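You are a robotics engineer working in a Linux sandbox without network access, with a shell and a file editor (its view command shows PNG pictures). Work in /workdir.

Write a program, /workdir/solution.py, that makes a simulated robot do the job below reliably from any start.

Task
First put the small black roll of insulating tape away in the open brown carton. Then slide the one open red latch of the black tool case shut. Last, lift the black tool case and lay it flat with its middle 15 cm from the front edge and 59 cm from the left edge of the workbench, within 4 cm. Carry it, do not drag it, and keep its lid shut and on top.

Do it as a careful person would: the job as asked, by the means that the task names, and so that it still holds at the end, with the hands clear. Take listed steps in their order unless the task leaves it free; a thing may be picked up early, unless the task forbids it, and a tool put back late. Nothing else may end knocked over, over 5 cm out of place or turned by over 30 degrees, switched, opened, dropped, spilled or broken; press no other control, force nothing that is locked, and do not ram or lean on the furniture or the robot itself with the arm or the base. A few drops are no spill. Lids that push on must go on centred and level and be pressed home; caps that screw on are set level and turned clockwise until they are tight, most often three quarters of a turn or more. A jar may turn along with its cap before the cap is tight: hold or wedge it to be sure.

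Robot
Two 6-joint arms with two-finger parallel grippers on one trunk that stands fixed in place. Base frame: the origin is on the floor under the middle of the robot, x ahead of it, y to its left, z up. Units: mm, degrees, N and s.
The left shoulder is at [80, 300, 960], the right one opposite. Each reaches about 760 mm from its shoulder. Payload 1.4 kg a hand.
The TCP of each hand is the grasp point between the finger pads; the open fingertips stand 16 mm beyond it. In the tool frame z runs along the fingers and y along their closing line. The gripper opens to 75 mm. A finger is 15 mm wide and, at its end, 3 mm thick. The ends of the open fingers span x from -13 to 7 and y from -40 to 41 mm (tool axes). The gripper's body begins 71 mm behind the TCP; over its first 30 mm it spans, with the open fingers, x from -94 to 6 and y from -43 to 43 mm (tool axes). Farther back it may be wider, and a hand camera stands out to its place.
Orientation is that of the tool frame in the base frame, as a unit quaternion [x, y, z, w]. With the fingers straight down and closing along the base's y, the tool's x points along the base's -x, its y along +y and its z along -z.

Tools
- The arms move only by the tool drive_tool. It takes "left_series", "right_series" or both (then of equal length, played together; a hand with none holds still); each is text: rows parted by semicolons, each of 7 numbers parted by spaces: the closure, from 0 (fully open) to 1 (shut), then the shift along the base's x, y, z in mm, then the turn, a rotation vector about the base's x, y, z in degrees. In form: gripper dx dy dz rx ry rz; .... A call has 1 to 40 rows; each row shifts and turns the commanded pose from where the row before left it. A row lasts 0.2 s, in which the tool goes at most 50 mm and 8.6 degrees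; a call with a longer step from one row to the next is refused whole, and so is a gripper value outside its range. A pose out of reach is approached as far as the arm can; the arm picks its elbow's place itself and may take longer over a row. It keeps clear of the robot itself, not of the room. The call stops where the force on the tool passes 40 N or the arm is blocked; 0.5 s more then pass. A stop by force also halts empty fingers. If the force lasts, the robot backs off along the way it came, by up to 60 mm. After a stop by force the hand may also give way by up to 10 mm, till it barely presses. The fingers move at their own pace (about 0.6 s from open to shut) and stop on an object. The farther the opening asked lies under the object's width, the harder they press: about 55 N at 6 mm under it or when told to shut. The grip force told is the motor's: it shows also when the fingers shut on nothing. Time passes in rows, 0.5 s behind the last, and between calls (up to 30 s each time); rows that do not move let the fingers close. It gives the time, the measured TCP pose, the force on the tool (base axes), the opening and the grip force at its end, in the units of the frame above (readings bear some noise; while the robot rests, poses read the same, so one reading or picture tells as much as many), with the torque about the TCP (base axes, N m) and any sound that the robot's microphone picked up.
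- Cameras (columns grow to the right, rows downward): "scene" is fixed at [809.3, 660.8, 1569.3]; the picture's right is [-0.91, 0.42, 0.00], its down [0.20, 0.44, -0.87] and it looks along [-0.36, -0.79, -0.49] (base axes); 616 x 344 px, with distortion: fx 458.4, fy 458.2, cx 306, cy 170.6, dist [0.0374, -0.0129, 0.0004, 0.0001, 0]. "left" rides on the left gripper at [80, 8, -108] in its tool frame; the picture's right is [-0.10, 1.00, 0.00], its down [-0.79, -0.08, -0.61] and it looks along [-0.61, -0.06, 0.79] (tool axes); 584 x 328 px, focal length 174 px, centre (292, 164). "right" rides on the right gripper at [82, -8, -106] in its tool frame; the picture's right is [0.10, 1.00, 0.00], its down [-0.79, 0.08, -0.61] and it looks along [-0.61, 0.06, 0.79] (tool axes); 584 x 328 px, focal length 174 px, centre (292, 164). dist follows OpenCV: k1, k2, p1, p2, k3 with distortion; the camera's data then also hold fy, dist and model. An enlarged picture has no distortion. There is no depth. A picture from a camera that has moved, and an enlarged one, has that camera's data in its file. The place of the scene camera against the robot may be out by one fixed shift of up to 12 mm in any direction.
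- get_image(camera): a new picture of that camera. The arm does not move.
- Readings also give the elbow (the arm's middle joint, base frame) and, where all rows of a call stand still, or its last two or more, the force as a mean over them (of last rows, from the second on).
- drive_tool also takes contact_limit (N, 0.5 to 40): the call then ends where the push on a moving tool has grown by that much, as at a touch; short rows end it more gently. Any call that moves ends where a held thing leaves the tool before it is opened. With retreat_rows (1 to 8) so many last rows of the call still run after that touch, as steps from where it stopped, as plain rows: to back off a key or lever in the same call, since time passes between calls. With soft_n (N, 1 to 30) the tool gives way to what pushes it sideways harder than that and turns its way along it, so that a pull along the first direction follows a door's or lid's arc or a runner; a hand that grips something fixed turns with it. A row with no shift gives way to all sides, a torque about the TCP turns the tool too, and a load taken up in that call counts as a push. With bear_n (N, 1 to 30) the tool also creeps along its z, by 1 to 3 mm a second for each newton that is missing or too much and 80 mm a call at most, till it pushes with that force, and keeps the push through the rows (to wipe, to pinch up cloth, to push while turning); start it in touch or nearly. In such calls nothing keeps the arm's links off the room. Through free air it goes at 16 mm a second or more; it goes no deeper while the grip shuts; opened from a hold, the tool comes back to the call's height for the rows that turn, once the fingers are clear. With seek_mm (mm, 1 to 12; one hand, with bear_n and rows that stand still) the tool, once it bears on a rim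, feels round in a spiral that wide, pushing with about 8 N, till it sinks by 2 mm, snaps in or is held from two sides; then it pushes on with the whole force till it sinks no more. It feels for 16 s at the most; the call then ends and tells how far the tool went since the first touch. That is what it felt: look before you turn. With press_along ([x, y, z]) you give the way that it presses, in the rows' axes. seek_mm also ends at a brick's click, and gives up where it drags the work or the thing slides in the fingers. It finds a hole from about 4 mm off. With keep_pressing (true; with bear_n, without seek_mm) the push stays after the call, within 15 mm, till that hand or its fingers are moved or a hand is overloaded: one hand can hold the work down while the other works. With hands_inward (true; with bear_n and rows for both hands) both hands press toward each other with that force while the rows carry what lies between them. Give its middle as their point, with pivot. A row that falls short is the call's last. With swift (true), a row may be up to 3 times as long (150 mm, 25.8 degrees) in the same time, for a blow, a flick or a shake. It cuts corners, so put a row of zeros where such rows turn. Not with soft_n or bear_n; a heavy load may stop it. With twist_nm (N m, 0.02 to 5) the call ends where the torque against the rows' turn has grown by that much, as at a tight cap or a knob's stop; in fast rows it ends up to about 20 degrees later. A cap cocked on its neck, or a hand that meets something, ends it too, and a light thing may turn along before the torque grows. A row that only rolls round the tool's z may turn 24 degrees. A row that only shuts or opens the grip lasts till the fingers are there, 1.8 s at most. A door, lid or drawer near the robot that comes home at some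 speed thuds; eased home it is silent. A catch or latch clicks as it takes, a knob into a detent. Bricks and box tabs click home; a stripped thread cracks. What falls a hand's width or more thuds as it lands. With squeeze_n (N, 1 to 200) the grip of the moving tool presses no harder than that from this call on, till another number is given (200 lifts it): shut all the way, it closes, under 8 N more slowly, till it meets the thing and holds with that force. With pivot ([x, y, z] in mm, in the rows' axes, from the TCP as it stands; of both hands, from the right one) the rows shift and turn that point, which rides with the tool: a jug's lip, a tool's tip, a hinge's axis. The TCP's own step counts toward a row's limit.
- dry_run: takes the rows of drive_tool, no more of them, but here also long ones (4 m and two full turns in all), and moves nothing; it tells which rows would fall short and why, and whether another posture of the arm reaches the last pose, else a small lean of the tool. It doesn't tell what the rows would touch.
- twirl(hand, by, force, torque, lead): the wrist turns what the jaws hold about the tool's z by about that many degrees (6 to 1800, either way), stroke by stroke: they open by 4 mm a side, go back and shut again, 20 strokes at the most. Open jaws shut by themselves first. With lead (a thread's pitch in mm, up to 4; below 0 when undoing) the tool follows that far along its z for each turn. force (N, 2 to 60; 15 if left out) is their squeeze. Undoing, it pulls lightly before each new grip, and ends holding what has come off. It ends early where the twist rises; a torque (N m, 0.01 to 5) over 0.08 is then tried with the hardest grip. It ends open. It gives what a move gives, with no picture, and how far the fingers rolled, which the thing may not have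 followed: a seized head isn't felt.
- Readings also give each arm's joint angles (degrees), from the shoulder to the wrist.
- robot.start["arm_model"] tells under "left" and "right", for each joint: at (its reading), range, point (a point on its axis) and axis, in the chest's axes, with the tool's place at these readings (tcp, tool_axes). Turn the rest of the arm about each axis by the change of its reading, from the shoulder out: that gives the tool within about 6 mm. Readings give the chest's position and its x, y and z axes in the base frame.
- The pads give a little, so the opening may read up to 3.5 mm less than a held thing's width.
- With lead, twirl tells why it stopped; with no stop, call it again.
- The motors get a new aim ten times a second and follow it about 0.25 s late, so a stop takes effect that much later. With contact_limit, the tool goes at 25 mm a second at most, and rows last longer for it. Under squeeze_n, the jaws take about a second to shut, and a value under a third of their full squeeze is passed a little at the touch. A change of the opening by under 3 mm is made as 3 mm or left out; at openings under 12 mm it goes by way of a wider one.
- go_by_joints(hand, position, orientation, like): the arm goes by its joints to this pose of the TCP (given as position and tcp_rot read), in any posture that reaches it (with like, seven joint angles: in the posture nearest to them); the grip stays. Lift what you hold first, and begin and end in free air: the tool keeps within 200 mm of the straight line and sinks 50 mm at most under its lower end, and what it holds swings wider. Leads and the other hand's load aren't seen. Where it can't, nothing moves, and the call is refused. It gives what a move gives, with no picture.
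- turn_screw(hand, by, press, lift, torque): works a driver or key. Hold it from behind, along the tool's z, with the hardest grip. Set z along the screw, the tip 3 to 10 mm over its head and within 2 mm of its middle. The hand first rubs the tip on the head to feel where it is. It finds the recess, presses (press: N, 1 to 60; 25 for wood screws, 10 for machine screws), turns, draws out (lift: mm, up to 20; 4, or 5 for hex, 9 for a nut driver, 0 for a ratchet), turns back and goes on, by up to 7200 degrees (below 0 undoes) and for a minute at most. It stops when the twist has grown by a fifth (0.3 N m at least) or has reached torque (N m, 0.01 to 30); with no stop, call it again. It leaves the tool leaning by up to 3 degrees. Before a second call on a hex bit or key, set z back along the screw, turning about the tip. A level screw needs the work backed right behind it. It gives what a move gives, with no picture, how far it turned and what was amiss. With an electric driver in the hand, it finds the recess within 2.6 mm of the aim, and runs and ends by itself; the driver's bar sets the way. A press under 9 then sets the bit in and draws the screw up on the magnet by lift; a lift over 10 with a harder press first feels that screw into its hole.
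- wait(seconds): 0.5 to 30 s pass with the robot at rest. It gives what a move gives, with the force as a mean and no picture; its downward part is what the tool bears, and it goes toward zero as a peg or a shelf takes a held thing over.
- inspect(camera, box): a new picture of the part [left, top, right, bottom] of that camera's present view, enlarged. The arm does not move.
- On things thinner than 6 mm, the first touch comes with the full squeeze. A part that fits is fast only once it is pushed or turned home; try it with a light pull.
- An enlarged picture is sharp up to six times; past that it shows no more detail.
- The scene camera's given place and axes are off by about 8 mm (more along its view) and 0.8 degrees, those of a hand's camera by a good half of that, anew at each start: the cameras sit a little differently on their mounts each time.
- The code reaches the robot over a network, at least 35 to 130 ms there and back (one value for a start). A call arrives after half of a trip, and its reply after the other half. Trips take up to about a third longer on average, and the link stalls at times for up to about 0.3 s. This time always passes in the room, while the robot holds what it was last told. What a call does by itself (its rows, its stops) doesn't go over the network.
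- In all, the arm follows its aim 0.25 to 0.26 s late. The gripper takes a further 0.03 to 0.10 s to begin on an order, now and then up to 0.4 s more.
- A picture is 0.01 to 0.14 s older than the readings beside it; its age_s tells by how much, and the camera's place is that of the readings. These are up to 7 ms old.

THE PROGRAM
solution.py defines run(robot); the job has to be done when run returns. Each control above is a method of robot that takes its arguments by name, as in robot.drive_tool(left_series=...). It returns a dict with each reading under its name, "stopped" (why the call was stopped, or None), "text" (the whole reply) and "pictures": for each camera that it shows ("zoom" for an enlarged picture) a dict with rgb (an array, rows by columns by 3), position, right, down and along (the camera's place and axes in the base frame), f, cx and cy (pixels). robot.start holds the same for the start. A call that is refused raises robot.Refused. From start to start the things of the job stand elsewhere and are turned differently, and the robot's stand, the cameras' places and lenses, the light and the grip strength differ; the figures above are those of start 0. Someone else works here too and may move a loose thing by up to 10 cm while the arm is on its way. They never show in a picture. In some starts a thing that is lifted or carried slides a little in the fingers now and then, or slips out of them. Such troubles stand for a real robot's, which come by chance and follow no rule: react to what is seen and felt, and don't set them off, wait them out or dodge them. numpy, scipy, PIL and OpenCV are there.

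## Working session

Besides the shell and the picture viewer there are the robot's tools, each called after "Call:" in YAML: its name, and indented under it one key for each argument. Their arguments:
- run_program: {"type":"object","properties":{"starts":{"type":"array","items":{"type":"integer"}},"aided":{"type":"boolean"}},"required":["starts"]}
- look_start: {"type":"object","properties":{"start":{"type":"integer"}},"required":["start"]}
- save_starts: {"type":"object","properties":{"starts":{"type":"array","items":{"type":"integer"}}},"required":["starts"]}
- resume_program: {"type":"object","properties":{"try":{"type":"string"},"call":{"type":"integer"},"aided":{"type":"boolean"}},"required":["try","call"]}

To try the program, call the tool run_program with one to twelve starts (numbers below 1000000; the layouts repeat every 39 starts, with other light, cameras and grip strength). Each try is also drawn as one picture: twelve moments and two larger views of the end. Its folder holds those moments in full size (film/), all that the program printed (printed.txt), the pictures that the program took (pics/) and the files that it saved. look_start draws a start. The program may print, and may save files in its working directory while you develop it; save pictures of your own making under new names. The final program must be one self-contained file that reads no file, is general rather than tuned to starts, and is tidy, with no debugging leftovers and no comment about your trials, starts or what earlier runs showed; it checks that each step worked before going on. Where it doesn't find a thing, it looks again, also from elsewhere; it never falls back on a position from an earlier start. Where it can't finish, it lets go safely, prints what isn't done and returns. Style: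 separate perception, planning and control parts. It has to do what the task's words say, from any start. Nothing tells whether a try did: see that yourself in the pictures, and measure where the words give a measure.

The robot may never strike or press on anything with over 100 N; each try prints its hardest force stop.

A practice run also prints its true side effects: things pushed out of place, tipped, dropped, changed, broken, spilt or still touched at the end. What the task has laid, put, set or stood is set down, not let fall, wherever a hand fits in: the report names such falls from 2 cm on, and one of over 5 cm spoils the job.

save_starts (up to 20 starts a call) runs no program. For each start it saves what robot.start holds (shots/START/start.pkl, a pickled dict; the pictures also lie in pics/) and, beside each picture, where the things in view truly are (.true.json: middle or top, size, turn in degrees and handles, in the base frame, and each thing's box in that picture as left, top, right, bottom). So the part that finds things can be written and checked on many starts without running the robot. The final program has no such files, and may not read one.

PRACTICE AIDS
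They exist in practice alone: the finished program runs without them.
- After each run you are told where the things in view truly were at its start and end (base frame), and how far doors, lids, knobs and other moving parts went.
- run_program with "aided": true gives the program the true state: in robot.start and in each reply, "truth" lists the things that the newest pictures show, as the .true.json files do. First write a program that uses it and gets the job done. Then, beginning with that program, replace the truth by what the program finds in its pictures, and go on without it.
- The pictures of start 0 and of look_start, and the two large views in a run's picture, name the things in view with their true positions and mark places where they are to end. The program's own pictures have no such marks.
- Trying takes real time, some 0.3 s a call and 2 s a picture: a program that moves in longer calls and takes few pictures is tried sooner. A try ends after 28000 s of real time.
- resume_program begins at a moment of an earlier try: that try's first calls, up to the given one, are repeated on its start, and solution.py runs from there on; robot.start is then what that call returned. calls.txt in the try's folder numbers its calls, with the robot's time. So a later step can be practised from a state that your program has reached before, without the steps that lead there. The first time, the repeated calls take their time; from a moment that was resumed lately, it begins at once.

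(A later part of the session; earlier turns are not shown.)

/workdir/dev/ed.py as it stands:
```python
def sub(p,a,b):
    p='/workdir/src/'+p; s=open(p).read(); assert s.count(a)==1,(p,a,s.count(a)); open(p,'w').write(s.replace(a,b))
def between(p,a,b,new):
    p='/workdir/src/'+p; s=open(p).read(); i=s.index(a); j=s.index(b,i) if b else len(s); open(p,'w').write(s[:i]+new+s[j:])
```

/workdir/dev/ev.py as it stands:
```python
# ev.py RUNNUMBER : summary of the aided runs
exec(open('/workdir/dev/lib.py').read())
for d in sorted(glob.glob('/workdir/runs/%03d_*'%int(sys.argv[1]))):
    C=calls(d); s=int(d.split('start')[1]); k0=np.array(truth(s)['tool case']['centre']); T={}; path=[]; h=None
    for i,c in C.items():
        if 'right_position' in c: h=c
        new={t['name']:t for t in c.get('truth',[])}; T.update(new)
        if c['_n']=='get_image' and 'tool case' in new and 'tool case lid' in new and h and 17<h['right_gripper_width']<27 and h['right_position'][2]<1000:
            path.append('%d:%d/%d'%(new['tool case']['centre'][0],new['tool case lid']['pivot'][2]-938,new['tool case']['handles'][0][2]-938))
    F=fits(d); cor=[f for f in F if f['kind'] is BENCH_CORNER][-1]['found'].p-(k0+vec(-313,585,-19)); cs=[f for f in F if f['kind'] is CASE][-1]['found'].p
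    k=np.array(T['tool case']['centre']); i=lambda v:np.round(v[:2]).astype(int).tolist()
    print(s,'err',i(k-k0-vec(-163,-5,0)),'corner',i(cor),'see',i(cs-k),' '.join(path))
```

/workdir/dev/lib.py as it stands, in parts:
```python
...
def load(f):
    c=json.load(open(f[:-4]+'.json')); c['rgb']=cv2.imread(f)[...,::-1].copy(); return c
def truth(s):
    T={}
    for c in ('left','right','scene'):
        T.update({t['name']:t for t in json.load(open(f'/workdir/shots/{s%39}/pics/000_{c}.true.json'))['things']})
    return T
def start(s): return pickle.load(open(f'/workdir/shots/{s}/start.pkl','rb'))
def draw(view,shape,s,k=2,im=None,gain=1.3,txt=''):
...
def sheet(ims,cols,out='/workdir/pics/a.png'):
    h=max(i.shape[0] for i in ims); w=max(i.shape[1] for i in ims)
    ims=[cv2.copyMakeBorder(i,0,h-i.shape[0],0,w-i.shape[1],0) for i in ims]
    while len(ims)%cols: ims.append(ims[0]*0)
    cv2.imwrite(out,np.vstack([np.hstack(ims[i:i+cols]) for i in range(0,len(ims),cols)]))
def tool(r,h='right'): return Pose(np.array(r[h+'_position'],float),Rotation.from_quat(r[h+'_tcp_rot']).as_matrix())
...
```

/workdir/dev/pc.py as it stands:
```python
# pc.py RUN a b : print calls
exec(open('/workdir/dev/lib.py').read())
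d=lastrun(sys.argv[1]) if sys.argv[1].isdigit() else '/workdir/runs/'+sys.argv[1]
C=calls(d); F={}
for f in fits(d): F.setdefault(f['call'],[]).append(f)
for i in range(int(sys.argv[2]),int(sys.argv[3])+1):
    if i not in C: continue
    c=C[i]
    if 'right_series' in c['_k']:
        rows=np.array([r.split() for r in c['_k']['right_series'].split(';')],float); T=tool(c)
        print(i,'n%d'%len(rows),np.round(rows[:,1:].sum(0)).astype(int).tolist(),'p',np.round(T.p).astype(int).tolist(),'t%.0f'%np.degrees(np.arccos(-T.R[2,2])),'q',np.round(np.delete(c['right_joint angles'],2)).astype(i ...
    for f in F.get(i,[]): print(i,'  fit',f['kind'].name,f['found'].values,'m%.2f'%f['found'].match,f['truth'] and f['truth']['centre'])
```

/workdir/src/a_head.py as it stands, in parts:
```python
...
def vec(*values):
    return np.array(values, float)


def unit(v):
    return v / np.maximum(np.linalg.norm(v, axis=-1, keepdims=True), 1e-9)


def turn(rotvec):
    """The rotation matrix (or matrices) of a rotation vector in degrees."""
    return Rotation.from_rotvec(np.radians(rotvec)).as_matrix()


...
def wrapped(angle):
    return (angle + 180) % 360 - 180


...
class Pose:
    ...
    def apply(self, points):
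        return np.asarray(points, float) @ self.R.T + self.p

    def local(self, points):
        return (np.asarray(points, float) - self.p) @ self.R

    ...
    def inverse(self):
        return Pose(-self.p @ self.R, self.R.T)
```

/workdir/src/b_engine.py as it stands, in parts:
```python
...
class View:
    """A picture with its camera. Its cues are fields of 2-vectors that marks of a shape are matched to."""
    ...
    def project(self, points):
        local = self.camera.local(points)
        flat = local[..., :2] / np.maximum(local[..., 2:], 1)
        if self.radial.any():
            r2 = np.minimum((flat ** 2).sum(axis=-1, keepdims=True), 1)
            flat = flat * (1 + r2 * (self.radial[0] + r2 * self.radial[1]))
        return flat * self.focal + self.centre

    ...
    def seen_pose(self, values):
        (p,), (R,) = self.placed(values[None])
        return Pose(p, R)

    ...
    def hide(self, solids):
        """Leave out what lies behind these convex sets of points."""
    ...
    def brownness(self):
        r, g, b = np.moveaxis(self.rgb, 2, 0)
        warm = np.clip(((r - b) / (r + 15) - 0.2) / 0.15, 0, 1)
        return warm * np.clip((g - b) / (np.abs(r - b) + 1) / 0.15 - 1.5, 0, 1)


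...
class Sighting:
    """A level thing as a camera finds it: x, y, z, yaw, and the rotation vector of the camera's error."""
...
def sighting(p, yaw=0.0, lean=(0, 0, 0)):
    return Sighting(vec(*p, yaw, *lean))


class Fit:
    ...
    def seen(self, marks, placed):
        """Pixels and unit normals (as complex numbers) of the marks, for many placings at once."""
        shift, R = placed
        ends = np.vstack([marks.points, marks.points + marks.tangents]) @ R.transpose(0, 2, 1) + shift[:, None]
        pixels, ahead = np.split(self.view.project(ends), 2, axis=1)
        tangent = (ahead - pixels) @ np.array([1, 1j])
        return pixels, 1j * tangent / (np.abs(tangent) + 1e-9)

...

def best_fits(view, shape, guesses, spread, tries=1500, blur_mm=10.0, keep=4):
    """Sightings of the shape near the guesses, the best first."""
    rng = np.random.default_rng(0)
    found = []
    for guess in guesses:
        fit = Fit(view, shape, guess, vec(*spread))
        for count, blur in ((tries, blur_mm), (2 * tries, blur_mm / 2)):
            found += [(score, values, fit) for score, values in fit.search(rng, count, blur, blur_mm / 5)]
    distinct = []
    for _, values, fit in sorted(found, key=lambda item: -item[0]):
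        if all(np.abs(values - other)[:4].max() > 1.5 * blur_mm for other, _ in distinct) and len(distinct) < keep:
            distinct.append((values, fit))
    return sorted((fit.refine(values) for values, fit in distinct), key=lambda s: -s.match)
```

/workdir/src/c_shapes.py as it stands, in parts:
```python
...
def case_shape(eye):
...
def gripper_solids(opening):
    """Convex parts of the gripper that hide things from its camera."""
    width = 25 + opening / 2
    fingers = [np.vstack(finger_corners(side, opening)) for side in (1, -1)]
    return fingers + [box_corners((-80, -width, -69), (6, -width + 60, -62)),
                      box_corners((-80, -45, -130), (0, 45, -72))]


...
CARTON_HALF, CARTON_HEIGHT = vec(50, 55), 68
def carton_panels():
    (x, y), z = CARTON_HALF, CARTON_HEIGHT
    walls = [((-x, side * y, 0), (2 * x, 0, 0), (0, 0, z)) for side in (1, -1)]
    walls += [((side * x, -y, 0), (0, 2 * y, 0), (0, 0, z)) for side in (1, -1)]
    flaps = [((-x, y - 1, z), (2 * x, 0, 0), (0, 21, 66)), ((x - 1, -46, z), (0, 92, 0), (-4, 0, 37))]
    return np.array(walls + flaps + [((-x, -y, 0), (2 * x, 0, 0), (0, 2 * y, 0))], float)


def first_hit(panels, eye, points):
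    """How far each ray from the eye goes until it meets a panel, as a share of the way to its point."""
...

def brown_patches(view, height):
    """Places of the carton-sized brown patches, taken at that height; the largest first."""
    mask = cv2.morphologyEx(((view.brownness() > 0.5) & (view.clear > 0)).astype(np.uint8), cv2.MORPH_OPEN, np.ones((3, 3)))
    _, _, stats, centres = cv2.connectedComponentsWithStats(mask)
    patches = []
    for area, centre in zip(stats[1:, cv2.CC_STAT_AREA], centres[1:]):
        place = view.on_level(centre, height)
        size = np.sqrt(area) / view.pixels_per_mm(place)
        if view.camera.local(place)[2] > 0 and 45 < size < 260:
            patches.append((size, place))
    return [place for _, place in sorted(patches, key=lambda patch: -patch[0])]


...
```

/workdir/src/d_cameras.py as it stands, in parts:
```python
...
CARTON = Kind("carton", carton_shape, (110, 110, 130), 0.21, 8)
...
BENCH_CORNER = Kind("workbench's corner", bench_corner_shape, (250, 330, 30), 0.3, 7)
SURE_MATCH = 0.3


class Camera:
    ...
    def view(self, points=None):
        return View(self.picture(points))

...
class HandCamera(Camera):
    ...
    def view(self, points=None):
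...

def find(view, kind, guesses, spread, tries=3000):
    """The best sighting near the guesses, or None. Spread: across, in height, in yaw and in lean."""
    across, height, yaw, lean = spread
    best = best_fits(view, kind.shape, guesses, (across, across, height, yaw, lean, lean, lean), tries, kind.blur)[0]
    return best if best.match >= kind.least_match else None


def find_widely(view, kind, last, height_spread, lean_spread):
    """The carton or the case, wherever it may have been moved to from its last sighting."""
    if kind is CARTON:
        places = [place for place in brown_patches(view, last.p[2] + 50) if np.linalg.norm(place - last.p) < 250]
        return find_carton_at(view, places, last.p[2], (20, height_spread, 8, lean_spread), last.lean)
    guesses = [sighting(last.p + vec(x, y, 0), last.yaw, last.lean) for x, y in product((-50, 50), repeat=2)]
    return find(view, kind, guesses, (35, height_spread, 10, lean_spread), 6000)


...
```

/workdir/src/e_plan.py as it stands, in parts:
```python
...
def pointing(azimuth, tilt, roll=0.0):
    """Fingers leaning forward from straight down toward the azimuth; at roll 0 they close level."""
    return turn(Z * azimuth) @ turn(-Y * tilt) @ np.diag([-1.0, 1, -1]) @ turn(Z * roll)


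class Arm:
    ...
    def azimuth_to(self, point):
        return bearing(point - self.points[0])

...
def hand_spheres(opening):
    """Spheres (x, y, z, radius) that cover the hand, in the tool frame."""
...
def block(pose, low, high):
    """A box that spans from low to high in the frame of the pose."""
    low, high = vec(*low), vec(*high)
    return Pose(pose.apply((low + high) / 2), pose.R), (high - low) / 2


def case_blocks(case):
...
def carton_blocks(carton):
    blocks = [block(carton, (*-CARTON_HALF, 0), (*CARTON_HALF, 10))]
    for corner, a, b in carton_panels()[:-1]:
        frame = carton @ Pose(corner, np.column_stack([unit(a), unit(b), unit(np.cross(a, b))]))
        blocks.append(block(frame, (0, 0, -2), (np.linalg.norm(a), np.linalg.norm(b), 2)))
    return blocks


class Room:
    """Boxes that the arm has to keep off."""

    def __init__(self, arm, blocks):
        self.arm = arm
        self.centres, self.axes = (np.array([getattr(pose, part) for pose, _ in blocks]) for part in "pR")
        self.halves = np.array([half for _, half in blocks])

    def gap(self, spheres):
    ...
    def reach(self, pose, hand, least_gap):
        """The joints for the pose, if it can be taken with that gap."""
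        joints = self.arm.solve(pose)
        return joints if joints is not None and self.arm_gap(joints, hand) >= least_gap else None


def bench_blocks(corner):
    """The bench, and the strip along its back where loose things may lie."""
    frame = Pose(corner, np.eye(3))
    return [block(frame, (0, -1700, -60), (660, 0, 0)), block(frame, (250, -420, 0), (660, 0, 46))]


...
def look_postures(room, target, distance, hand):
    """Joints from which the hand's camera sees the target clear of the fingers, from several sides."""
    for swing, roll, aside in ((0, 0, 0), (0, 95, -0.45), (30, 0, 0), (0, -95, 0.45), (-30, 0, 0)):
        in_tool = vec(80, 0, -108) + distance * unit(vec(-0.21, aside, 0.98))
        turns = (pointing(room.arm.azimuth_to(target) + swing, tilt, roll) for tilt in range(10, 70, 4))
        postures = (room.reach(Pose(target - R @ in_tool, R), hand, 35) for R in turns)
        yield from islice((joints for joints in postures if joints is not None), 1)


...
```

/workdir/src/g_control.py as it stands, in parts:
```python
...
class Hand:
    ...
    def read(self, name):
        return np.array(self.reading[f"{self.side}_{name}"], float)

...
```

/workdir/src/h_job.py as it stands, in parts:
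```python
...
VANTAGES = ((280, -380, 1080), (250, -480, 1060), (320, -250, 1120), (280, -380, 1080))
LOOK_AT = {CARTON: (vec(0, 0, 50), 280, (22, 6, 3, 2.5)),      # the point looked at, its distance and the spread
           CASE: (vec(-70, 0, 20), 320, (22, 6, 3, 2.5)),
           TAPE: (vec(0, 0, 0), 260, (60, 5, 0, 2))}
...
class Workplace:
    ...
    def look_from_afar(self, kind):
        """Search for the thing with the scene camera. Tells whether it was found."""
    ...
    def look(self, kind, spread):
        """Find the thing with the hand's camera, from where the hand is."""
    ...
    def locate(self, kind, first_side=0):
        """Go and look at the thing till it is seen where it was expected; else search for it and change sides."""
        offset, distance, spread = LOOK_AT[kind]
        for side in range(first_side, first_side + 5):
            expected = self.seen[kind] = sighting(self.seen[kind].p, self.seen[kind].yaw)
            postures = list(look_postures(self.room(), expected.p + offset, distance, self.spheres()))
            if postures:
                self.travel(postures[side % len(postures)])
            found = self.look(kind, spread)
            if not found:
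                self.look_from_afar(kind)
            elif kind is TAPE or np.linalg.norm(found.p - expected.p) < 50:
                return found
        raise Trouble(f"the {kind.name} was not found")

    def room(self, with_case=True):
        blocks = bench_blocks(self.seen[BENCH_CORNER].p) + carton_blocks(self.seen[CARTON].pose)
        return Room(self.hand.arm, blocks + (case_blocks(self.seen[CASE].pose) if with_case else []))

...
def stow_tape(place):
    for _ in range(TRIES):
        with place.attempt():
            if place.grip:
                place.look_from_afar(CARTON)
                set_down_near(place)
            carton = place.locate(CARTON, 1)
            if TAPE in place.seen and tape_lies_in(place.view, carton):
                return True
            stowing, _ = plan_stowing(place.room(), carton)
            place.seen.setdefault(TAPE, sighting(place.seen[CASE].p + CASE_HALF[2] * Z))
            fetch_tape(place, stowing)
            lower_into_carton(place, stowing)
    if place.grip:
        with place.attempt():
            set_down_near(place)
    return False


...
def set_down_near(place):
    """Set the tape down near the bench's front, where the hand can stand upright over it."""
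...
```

```bash
cd /workdir; python3 - <<'E'
exec(open('/workdir/dev/lib.py').read())
D=pickle.load(open('/workdir/dev/cartons.pkl','rb')); ims=[]
for i in (53,55,56,212,215,62,136,210,24):
    e=D[i]; v=e['view']; v.rgb=v.rgb.astype(np.float32); v.light=np.log(v.rgb.mean(axis=2)+12); v.clear=v.clear.astype(np.float32)
    im=draw(v,CARTON.shape,Sighting(e['found']),.8,txt='%d %.2f dy %.0f'%(i,e['match'],wrapped(e['found'][3]-e['truth']['yaw'])),gain=1)
    ims.append(im)
sheet(ims,3)
E
```

```text
(no output)
```

View /workdir/pics/a.png

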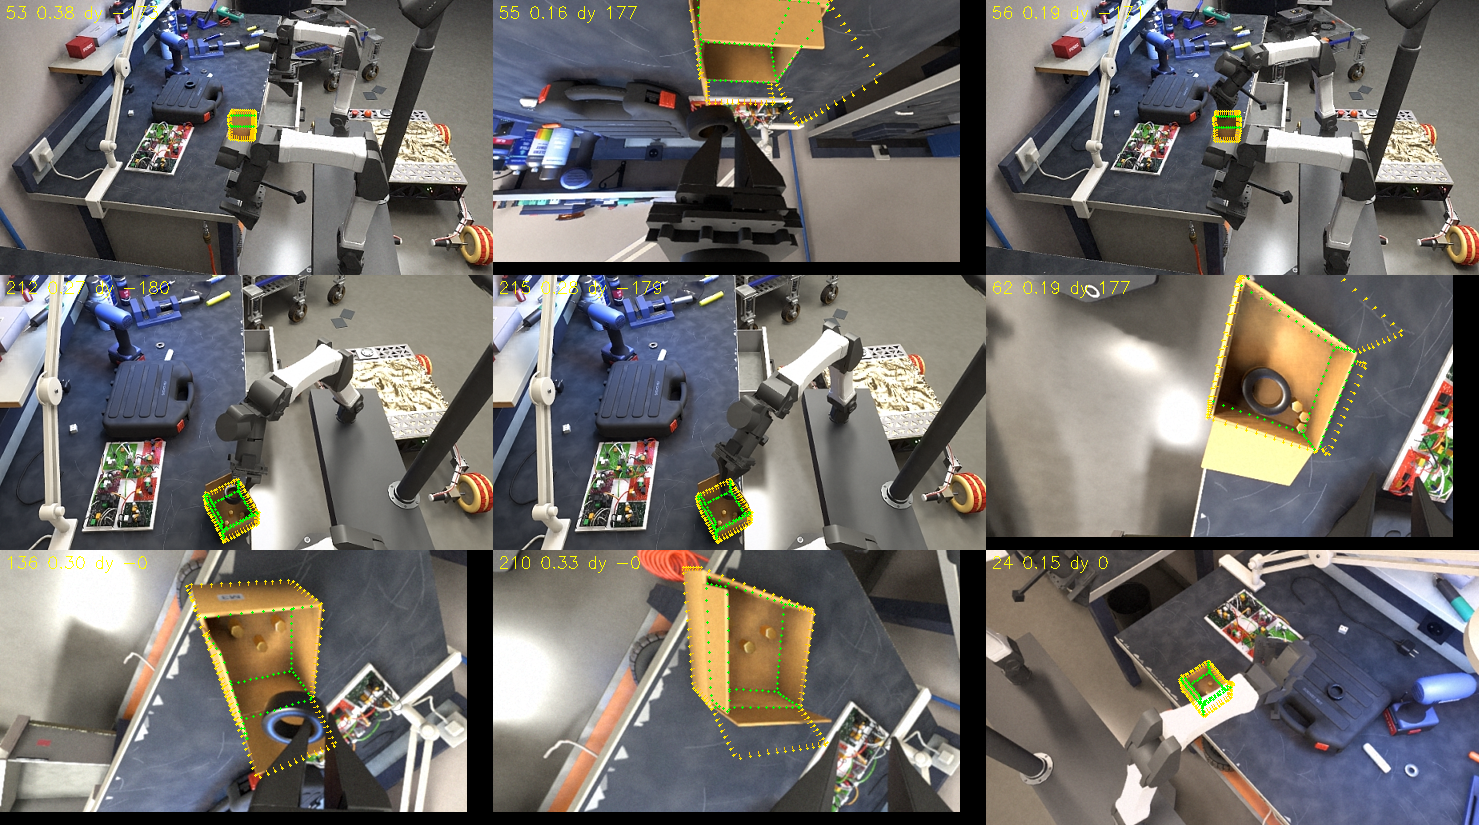

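```bash
cd /workdir; python3 - <<'E'
import pickle,numpy as np
R=sorted(sum([pickle.load(open('/workdir/dev/r48_%d.pkl'%p,'rb')) for p in (0,1)],[]))
np.set_printoptions(precision=2,suppress=True,linewidth=200)
R=[r for r in R if r[5] and not (r[1]=='030_start37' and r[2]<44) and not (r[1]=='043_start6' and r[2]>60)]
for wp,wr in ((0,0),(.3,.3),(.5,.5),(.3,.6),(.7,.7)):
  f=lambda a:a[0]+wp*(a[1]-.9)+wr*(a[2]-.98)
  for sc in (True,False):
    G=np.array([f(r[4]) for r in R if r[3]==sc]); B=np.array([max(map(f,r[5])) for r in R if r[3]==sc])
    print(wp,wr,'scene' if sc else 'hand ','good',np.percentile(G,[0,2,5,25,50]),'bad',np.percentile(B,[50,95,100]),'margin',np.sort(G-B)[:8],[ [r for r in R if r[3]==sc][i][0] for i in np.argsort(G-B)[:5]])
E
```

```text
0 0 scene good [0.17 0.23 0.29 0.41 0.45] bad [0.29 0.39 0.39] margin [-0.09 -0.05  0.04  0.05  0.07  0.07  0.07  0.07] [53, 56, 137, 26, 0]
0 0 hand  good [0.24 0.25 0.27 0.32 0.35] bad [0.25 0.33 0.37] margin [-0.05 -0.04 -0.03 -0.02 -0.02 -0.02  0.    0.01] [207, 54, 55, 62, 28]
0.3 0.3 scene good [0.04 0.14 0.18 0.43 0.46] bad [0.25 0.3  0.38] margin [-0.17 -0.11  0.06  0.09  0.11  0.13  0.15  0.16] [53, 56, 26, 137, 63]
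0.3 0.3 hand  good [0.18 0.24 0.28 0.34 0.37] bad [0.17 0.29 0.34] margin [-0.03  0.01  0.02  0.03  0.04  0.06  0.06  0.08] [55, 54, 207, 136, 62]
0.5 0.5 scene good [-0.05  0.07  0.11  0.44  0.47] bad [0.22 0.29 0.37] margin [-0.23 -0.16  0.07  0.12  0.12  0.15  0.16  0.17] [53, 56, 26, 63, 137]
0.5 0.5 hand  good [0.14 0.19 0.29 0.35 0.38] bad [0.13 0.27 0.31] margin [-0.04  0.04  0.05  0.06  0.08  0.08  0.09  0.1 ] [55, 54, 136, 207, 60]
0.3 0.6 scene good [0.04 0.14 0.18 0.43 0.46] bad [0.19 0.29 0.37] margin [-0.17 -0.11  0.05  0.11  0.15  0.16  0.17  0.17] [53, 56, 26, 63, 137]
0.3 0.6 hand  good [0.13 0.21 0.28 0.34 0.37] bad [0.13 0.28 0.32] margin [-0.02  0.01  0.05  0.08  0.09  0.09  0.09  0.09] [55, 54, 136, 60, 62]
0.7 0.7 scene good [-0.13 -0.01  0.05  0.45  0.48] bad [0.16 0.29 0.37] margin [-0.28 -0.2   0.07  0.13  0.16  0.17  0.18  0.18] [53, 56, 26, 63, 137]
0.7 0.7 hand  good [0.11 0.15 0.3  0.36 0.4 ] bad [0.1  0.24 0.3 ] margin [-0.04  0.07  0.07  0.09  0.1   0.11  0.12  0.13] [55, 136, 54, 61, 60]
```

```bash
cd /workdir; python3 - <<'E'
exec(open('/workdir/dev/lib.py').read())
D=pickle.load(open('/workdir/dev/cartons.pkl','rb')); ims=[]
for i in (53,55,54):
    e=D[i]; v=e['view']; v.rgb=v.rgb.astype(np.float32); v.light=np.log(v.rgb.mean(axis=2)+12); v.clear=v.clear.astype(np.float32)
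    t=e['truth']; p=vec(*t['centre'][:2],900); print(t,e['found'])
    sp=(25,25,3,3,.3,.3,.3) if i==53 else (15,15,6,3,2.5,2.5,2.5)
    fs=best_fits(v,CARTON.shape,[sighting(p,t['yaw'])],sp,6000,8); print([(f.values,round(f.match,2)) for f in fs])
    k=4 if i==53 else 1
    for im in (draw(v,CARTON.shape,fs[0],k,gain=1),cv2.resize(np.dstack([(v.brownness()*255).astype(np.uint8)]*3),None,fx=k,fy=k)):
        ims.append(im[450:778,900:1484] if i==53 else im)
sheet(ims,2)
E
```

```text
{'name': 'small carton', 'centre': [447.0, -116.0, 934.0], 'size': [100.0, 110.0, 68.0], 'yaw': 179.0, 'tilt': 0, 'foot_top_z': [900.0, 968.0]} [ 448.8 -219.5  902.3    6.2   -0.2   -0.1    0. ]
[(array([ 444. , -119.2,  899.7,  178.5,    0. ,    0. ,   -0. ]), 0.3), (array([ 444. , -119.3,  899.7,  178.5,    0. ,    0. ,   -0. ]), 0.3), (array([ 444. , -119.3,  899.7,  178.5,    0. ,    0. ,   -0. ]), 0.3)]
{'name': 'small carton', 'centre': [449.0, -115.0, 934.0], 'size': [100.0, 110.0, 68.0], 'yaw': 179.0, 'tilt': 0, 'foot_top_z': [900.0, 968.0]} [ 449.  -108.8  896.6   -4.     0.6   -1.1   -0.4]
[(array([ 450.1, -110.4,  896.6,  177.2,    1.4,   -0.3,   -1.3]), 0.29)]
{'name': 'small carton', 'centre': [447.0, -116.0, 934.0], 'size': [100.0, 110.0, 68.0], 'yaw': 179.0, 'tilt': 0, 'foot_top_z': [900.0, 968.0]} [ 454.4 -231.1  904.3    0.5    2.8   -0.6   -3.9]
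[(array([ 460.4, -120.1,  899.1,  177.4,    1.9,   -0.1,   -1.9]), 0.26), (array([ 460.9, -120. ,  900. ,  177.3,    1.8,    0.2,   -2. ]), 0.23)]
```

View /workdir/pics/a.png

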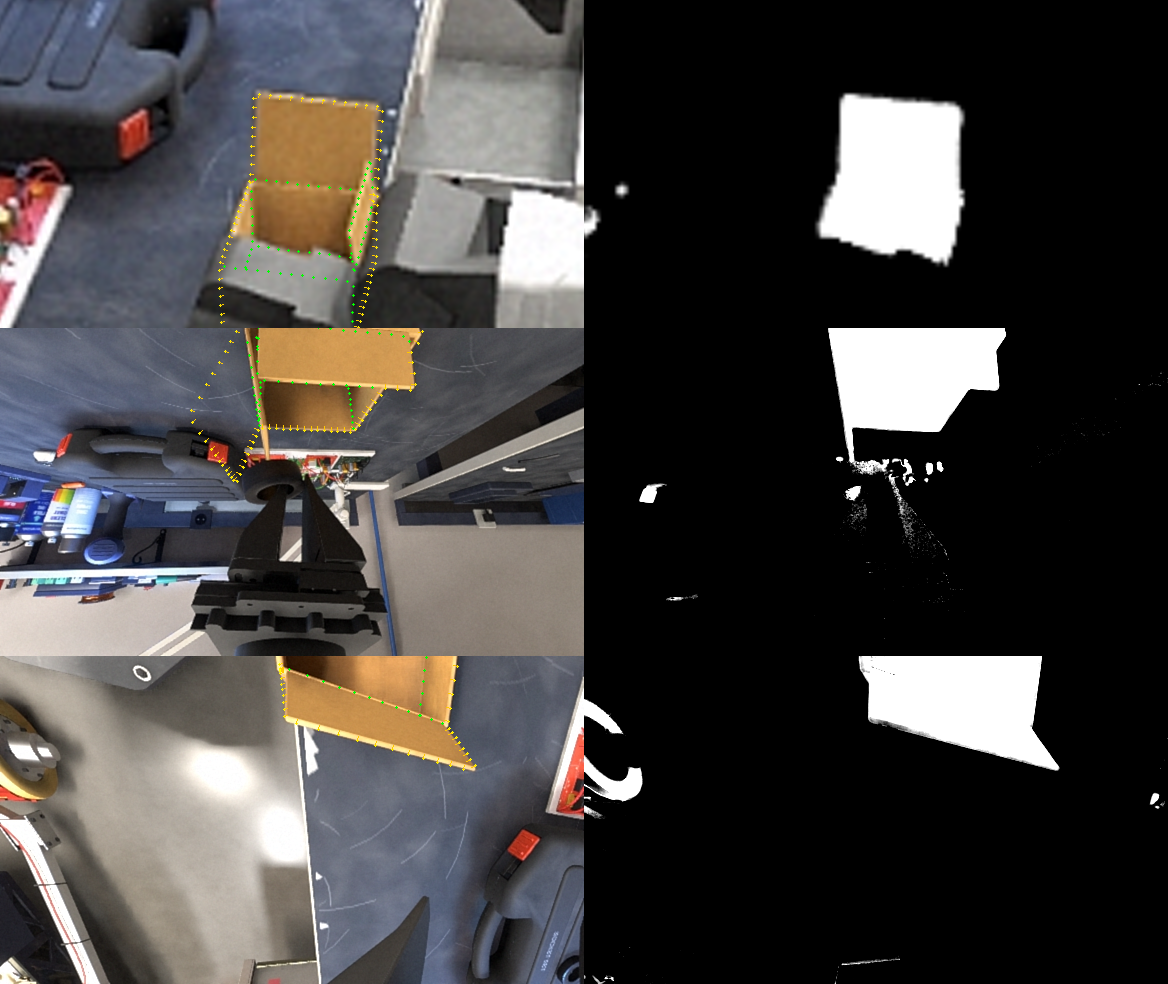

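```bash
cd /workdir; python3 - <<'E'
exec(open('/workdir/dev/ed.py').read())
between('c_shapes.py','def brown_patches(','    _, _, stats','''def brown_mask(view):
    mask = (view.brownness() > 0.5) & (view.clear > 0)
    return cv2.morphologyEx(mask.astype(np.uint8), cv2.MORPH_OPEN, np.ones((3, 3)))


def carton_overlap(view, carton):
    """The share that the carton's silhouette and the brown patch under it have in common."""
    pose, drawn = view.seen_pose(carton.values), np.zeros(view.clear.shape, np.uint8)
    for corner, a, b in carton_panels():
        outline = view.project(pose.apply([corner, corner + a, corner + a + b, corner + b]))
        cv2.fillConvexPoly(drawn, outline.astype(np.int32), 1)
    drawn = (drawn > 0) & (view.clear > 0)
    _, labels = cv2.connectedComponents(brown_mask(view))
    brown = np.isin(labels, np.unique(labels[drawn & (labels > 0)]))
    return (drawn & brown).sum() / max((drawn | brown).sum(), 1)


def brown_patches(view, height):
    """Places of the carton-sized brown patches, taken at that height; the largest first."""
''')
sub('c_shapes.py','cv2.connectedComponentsWithStats(mask)','cv2.connectedComponentsWithStats(brown_mask(view))')
between('d_cameras.py','def find(view','def find_widely','''def find(view, kind, guesses, spread, tries=3000):
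    """The best sighting near the guesses, or None. Spread: across, in height, in yaw and in lean."""
    across, height, yaw, lean = spread
    fits = best_fits(view, kind.shape, guesses, (across, across, height, yaw, lean, lean, lean), tries, kind.blur)
    if kind.name == CARTON.name:
        fits = [replace(fit, match=fit.match + (carton_overlap(view, fit) - 0.9) / 2) for fit in fits]
    best = max(fits, key=lambda fit: fit.match)
    return best if best.match >= kind.least_match else None


''')
sub('b_engine.py','tries=1500, blur_mm=10.0, keep=4):','tries=1500, blur_mm=10.0):')
sub('b_engine.py','    distinct = []\n','    distinct, keep = [], min(4 + len(guesses) // 4, 8)\n')
sub('d_cameras.py','SURE_MATCH = 0.3\n','SURE_MATCH = 0.33\n')
sub('e_plan.py','''class Room:''','''def rough_carton_blocks(carton):
    """The room that the carton may take up, whichever way its flaps stand."""
    return [block(carton, (-80, -80, 0), (80, 80, 2 * CARTON_HEIGHT))]


class Room:''')
sub('h_job.py','''        blocks = bench_blocks(self.seen[BENCH_CORNER].p) + carton_blocks(self.seen[CARTON].pose)
''','''        carton = self.seen[CARTON]
        blocks = bench_blocks(self.seen[BENCH_CORNER].p)
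        blocks += carton_blocks(carton.pose) if carton.match else rough_carton_blocks(carton.pose)
''')
sub('h_job.py','''            expected = self.seen[kind] = sighting(self.seen[kind].p, self.seen[kind].yaw)
''','''            expected = sighting(self.seen[kind].p, self.seen[kind].yaw)
''')
sub('h_job.py','''            found = self.look(kind, spread)
            if not found:
                self.look_from_afar(kind)
''','''            self.seen[kind] = expected
            found = self.look(kind, spread)
            if not found:
                self.look_from_afar(kind)
''')
sub('h_job.py','''                place.look_from_afar(CARTON)
                set_down_near(place)
''','''                if not place.look(CARTON, LOOK_AT[CARTON][2]):
                    place.look_from_afar(CARTON)
                set_down_near(place)
''')
E
cat > dev/t49.py <<'E'
exec(open('/workdir/dev/lib.py').read())
st=start(0); arm=Arm(st,'right'); T0=tool(st); lens=View(st['pictures']['right']); mount=T0.inverse()@lens.camera
def postures(room,target,distance,hand,down,k):
    for swing, roll, aside in ((0, 0, 0), (0, 95, -k), (30, 0, 0), (0, -95, k), (-30, 0, 0)):
        in_tool = vec(80, 0, -108) + distance * unit(vec(-0.21 if not aside else -down, aside, 0.98))
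        turns = (pointing(room.arm.azimuth_to(target) + swing, tilt, roll) for tilt in range(10, 70, 4))
        ps = (room.reach(Pose(target - R @ in_tool, R), hand, 35) for R in turns)
        yield next((j for j in ps if j is not None),None)
for down,k,dist in ((.21,.45,280),(.3,.55,280),(.35,.62,280),(.35,.62,300)):
  res=[]
  for s in range(39):
    T=truth(s); c=vec(*T['tool case']['centre']); t=T['small carton']; P=Pose(vec(*t['centre'][:2],900),turn(Z*t['yaw']))
    room=Room(arm,bench_blocks(vec(c[0]-313,c[1]+585,900))+rough_carton_blocks(P))
    row=[]
    for j in list(postures(room,P.p+50*Z,dist,hand_spheres(75),down,k))[:4]:
        if j is None: row+=[np.nan]*3; continue
        Tl=arm.pose(j); v=View(st['pictures']['right']); v.camera=Tl@mount; v.hide([Tl.apply(x) for x in gripper_solids(75)])
        pts=np.array([cn+u*a+w*b for cn,a,b in carton_panels() for u in np.linspace(0,1,6) for w in np.linspace(0,1,6)])
        px=v.project(P.apply(pts)); vis=v.read(v.clear,px).mean()
        g=np.array(list(product(range(-20,21,4),range(-36,5,4),[35.0]))); nest=(first_hit(carton_panels(),P.local(v.camera.p),g)>1).mean()
        row+=[vis,nest,px[:,1].min()]
    res.append(row)
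  res=np.array(res); np.set_printoptions(precision=2); print(down,k,dist,'nan',np.isnan(res).sum(0)[::3]); print(np.nanpercentile(res,[0,25,50],axis=0))
E
python3 dev/t49.py
```

```text
0.21 0.45 280 nan [0 0 3 0]
[[  0.98   0.    -4.16   0.89   1.   -64.27   0.98   0.    -4.67   0.98   1.   -26.97]
 [  0.99   0.5   -2.21   0.93   1.   -44.06   0.99   0.71  -2.66   0.98   1.    10.62]
 [  1.     0.82   1.8    0.94   1.   -19.23   1.     0.92   0.93   0.99   1.    19.77]]
0.3 0.55 280 nan [0 0 3 0]
[[  0.98   0.    -4.16   0.96   1.   -30.14   0.98   0.    -4.67   0.94   1.     9.32]
 [  0.99   0.5   -2.21   0.98   1.   -10.     0.99   0.71  -2.66   0.97   1.    36.58]
 [  1.     0.82   1.8    0.99   1.    12.2    1.     0.92   0.93   1.     1.    43.79]]
0.35 0.62 280 nan [0 0 3 0]
[[  0.98   0.    -4.16   0.95   1.   -14.73   0.98   0.    -4.67   0.92   1.    24.9 ]
 [  0.99   0.5   -2.21   0.99   1.     4.52   0.99   0.71  -2.66   0.96   1.    48.55]
 [  1.     0.82   1.8    1.     1.    22.2    1.     0.92   0.93   0.99   1.    54.52]]
0.35 0.62 300 nan [0 0 0 0]
[[ 1.    0.    2.87  0.96  1.   -0.59  1.    0.    2.57  0.93  1.   34.91]
 [ 1.    0.45  4.17  1.    1.   15.81  1.    0.6   3.65  0.97  1.   54.06]
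 [ 1.    0.73  7.93  1.    1.   28.03  1.    0.82  7.08  1.    1.   59.88]]
```

```bash
cd /workdir; cat > dev/t50.py <<'E'
exec(open('/workdir/dev/t49.py').read().split('for down,k,dist')[0])
for down,k in ((.21,.45),(.33,.58)):
 for sh in (vec(0,0,0),vec(-163,-5,0)):
  res=[]
  for s in range(0,39,2):
    T=truth(s); c=vec(*T['tool case']['centre']); t=T['small carton']; P=Pose(vec(*t['centre'][:2],900),turn(Z*t['yaw'])); K=Pose(c+sh+19*Z,np.eye(3))
    room=Room(arm,bench_blocks(vec(c[0]-313,c[1]+585,900))+carton_blocks(P)+case_blocks(K))
    row=[]
    for j in list(postures(room,K.p+vec(-70,0,20),320,hand_spheres(44),down,k))[:2]:
        if j is None: row+=[np.nan]*3; continue
        Tl=arm.pose(j); v=View(st['pictures']['right']); v.camera=Tl@mount; v.hide([Tl.apply(x) for x in gripper_solids(44)])
        pts=np.vstack([m.points for m in case_shape(K.local(v.camera.p))])
        px=v.project(K.apply(pts)); vis=v.read(v.clear,px).mean()
        row+=[vis,np.degrees(np.arccos(-Tl.R[2,2])),px[:,1].min()]
    res.append(row)
  res=np.array(res); np.set_printoptions(precision=2); print(down,k,sh,'nan',np.isnan(res).sum(0)[::3]); print(np.nanpercentile(res,[0,50,100],axis=0))
E
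python3 dev/t50.py
```

```text
0.21 0.45 [0. 0. 0.] nan [0 0]
[[  0.97  34.    30.8    0.68  42.   -85.53]
 [  1.    38.    38.39   0.69  46.   -81.04]
 [  1.    38.    40.68   0.7   50.   -63.04]]
0.21 0.45 [-163.   -5.    0.] nan [0 0]
[[   0.95   30.     18.82    0.64   34.   -124.4 ]
 [   0.97   30.     31.75    0.69   34.    -81.77]
 [   0.98   34.     40.54    0.73   38.    -60.55]]
0.33 0.58 [0. 0. 0.] nan [0 0]
[[  0.97  34.    30.8    0.74  42.   -55.43]
 [  1.    38.    38.39   0.77  46.   -33.62]
 [  1.    38.    40.68   0.79  54.   -27.25]]
0.33 0.58 [-163.   -5.    0.] nan [0 0]
[[  0.95  30.    18.82   0.72  34.   -94.94]
 [  0.97  30.    31.75   0.74  34.   -55.75]
 [  0.98  34.    40.54   0.76  38.   -28.85]]
```

```bash
cd /workdir; python3 - <<'E'
exec(open('/workdir/dev/ed.py').read())
sub('e_plan.py','''    for swing, roll, aside in ((0, 0, 0), (0, 95, -0.45), (30, 0, 0), (0, -95, 0.45), (-30, 0, 0)):
        in_tool = vec(80, 0, -108) + distance * unit(vec(-0.21, aside, 0.98))
''','''    for swing, side in ((0, 0), (0, 1), (30, 0), (0, -1), (-30, 0)):
        in_tool = vec(80, 0, -108) + distance * unit(vec(-0.33 if side else -0.21, -0.58 * side, 0.98))
''')
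sub('e_plan.py','+ swing, tilt, roll) for tilt in range(10, 70, 4))','+ swing, tilt, 95 * side) for tilt in range(10, 70, 4))')
sub('h_job.py','(vec(0, 0, 50), 280,','(vec(0, 0, 50), 300,')
E
python3 dev/pc.py 8 105 135; python3 dev/ev.py 43; cat runs/043_start8/printed.txt | tail -20
```

```text
105 n3 [1, 4, -29, -1, 5, 0] p [534, -297, 982] t15 q [-5, 31, 68, 67, 89, 98] F [-8, 0, -4] w 43.8  
106 n1 [2, 0, -5, 0, 1, 0] p [537, -296, 978] t14 q [-5, 32, 66, 68, 89, 98] F [-10, 1, -4] w 43.8  
107   fit tool case [ 670.  -334.9  927.8   -1.3   -0.7    2.3   -0.4] m0.35 [665.0, -336.0, 919.0]
108 n7 [9, 0, -65, 0, 10, 0] p [547, -297, 916] t4 q [-4, 46, 54, 76, 91, 99] F [3, -1, 1] w 43.8  
109 n1 [-1, 1, -2, 0, 0, 0] p [547, -297, 916] t4 q [-4, 46, 54, 76, 91, 99] F [3, 0, 3] w 43.8  
110 n1 [-1, 0, -2, 0, 0, 0] p [547, -297, 916] t4 q [-4, 46, 55, 75, 91, 99] F [5, -2, 4] w 43.8  
111 n1 [-1, 0, -2, 0, 0, 0] p [546, -297, 916] t4 q [-4, 45, 56, 74, 91, 99] F [5, -2, 6] w 43.8  
112 n3 [1, 28, 0, 0, 0, 0] p [547, -283, 916] t6 q [-2, 45, 57, 74, 94, 103] F [-5, -3, 4] w 43.8  
113 n4 [0, 0, 0, 0, 0, 0] p [546, -283, 915] t5 q [-2, 45, 57, 74, 93, 103] F [4, -4, 5] w 24.0  
114 n4 [0, 0, 0, 0, 0, 0] p [545, -280, 914] t5 q [-2, 45, 57, 74, 92, 101] F [0, -4, 3] w 21.0  
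116 n6 [40, -20, 86, -1, -14, 0] p [541, -282, 941] t3 q [-3, 47, 47, 83, 91, 101] F [-10, 2, -13] w 20.8  
117 n1 [6, -1, -3, 0, -1, 0] p [547, -282, 939] t4 q [-3, 47, 48, 81, 91, 101] F [6, 0, -5] w 20.8  
119 n3 [-40, -7, 9, 0, 0, 0] p [506, -289, 942] t3 q [-4, 36, 66, 75, 90, 100] F [12, 0, -7] w 20.5  
121 n3 [-40, -6, 6, 0, -1, 1] p [502, -297, 979] t14 q [-5, 23, 79, 64, 90, 98] F [8, 0, -3] w 23.5  
122 n4 [-36, 2, -31, 0, 11, 1] p [487, -301, 965] t11 q [-6, 23, 82, 65, 91, 98] F [1, 0, -5] w 22.5  
123 n3 [-21, 5, -17, 1, 7, 0] p [461, -298, 950] t3 q [-6, 24, 82, 70, 91, 98] F [6, -2, -2] w 20.5  
125 n4 [5, 3, -34, 0, 0, 0] p [461, -298, 946] t5 q [-6, 23, 85, 67, 91, 98] F [1, -2, 13] w 20.5  
126 n4 [5, 3, -30, 0, 1, 0] p [459, -298, 938] t4 q [-6, 23, 87, 66, 90, 97] F [-9, -3, 20] w 20.5  
127 n3 [7, 3, -22, 0, 0, 1] p [459, -298, 934] t3 q [-6, 24, 86, 66, 90, 98] F [-13, -5, 27] w 20.5  
128 n2 [7, 2, -18, 0, 0, 1] p [456, -298, 942] t3 q [-6, 23, 85, 68, 90, 98] F [1, 0, 3] w 20.5 in row 2 (right hand): the force on the tool passed  
129 n4 [0, 0, 0, 0, 0, 0] p [460, -299, 940] t4 q [-6, 24, 85, 68, 90, 98] F [0, 0, 2] w 44.5  
130 n8 [-14, -7, 95, 0, -15, 0] p [447, -305, 1025] t18 q [-8, 8, 89, 65, 88, 96] F [0, 0, 0] w 44.5  
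131 n1 [-1, -1, 11, 1, -1, 0] p [445, -306, 1033] t18 q [-8, 7, 88, 66, 88, 96] F [4, 1, 1] w 44.5  
132 n20 [-16, -31, 99, -42, -9, 89] p [428, -337, 1139] t30 q [-6, 15, 50, 84, 89, 0] F [-5, 0, -6] w 44.5  
133   fit tool case [ 590.6 -341.5  928.4    0.6    0.7    2.8    1. ] m0.32 [584.0, -338.0, 919.0]
134 n4 [0, 0, 0, 0, 0, 0] p [428, -337, 1139] t30 q [-6, 15, 50, 84, 89, 0] F [-4, 0, -4] w 44.5  
135 n21 [23, 30, -130, 41, 11, -85] p [452, -306, 1007] t18 q [-9, 10, 91, 62, 86, 91] F [7, 0, 4] w 44.5  
10 err [5, -19] corner [7, -4] see [11, 4] 661:6/-2 674:0/1 669:6/-2 672:27/16 629:40/32 590:41/34 548:44/35 509:44/35
2 err [-3, -4] corner [0, -1] see [7, -7] 613:8/-2 613:26/19 579:30/24 531:40/31 492:43/31 453:46/33
3 err [-11, -6] corner [-7, 4] see [7, -3] 661:6/-2 657:26/21 627:22/21 592:36/32 557:38/32 526:41/32 494:46/34
4 err [-4, -19] corner [-8, 2] see [7, 4] 611:3/-1 612:24/21 580:27/24 546:8/33 549:3/-1 550:20/19 523:35/29 481:39/34 447:40/33
5 err [24, -44] corner [19, -3] see [-4, 15] 612:7/-1 610:4/24 617:5/-1 615:18/17 585:24/22 546:38/32 505:38/34 469:38/34
6 err [9, -15] corner [9, 2] see [8, 1] 712:4/-1 710:26/9 681:35/34 635:38/36 599:27/29 556:33/34
8 err [8, -12] corner [1, 1] see [10, 1] 662:3/-1 662:22/20 622:21/23 587:0/1 580:2/-1 581:17/15 539:34/30 504:41/35
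9 err [2, -10] corner [0, 0] see [6, -6] 611:5/-2 611:23/16 569:35/28 530:40/32 490:42/32 452:45/32
 #92 heard click
 #128 stopped in row 2 (right hand): the force on the tool passed its limit  [1.1, 0.2, 3.1]
Setback: the arm was stopped in row 2 (right hand): the force on the tool passed its limit at 40 N (the readings are from after the stop); the commanded pose is now the measured one.
Done.
```

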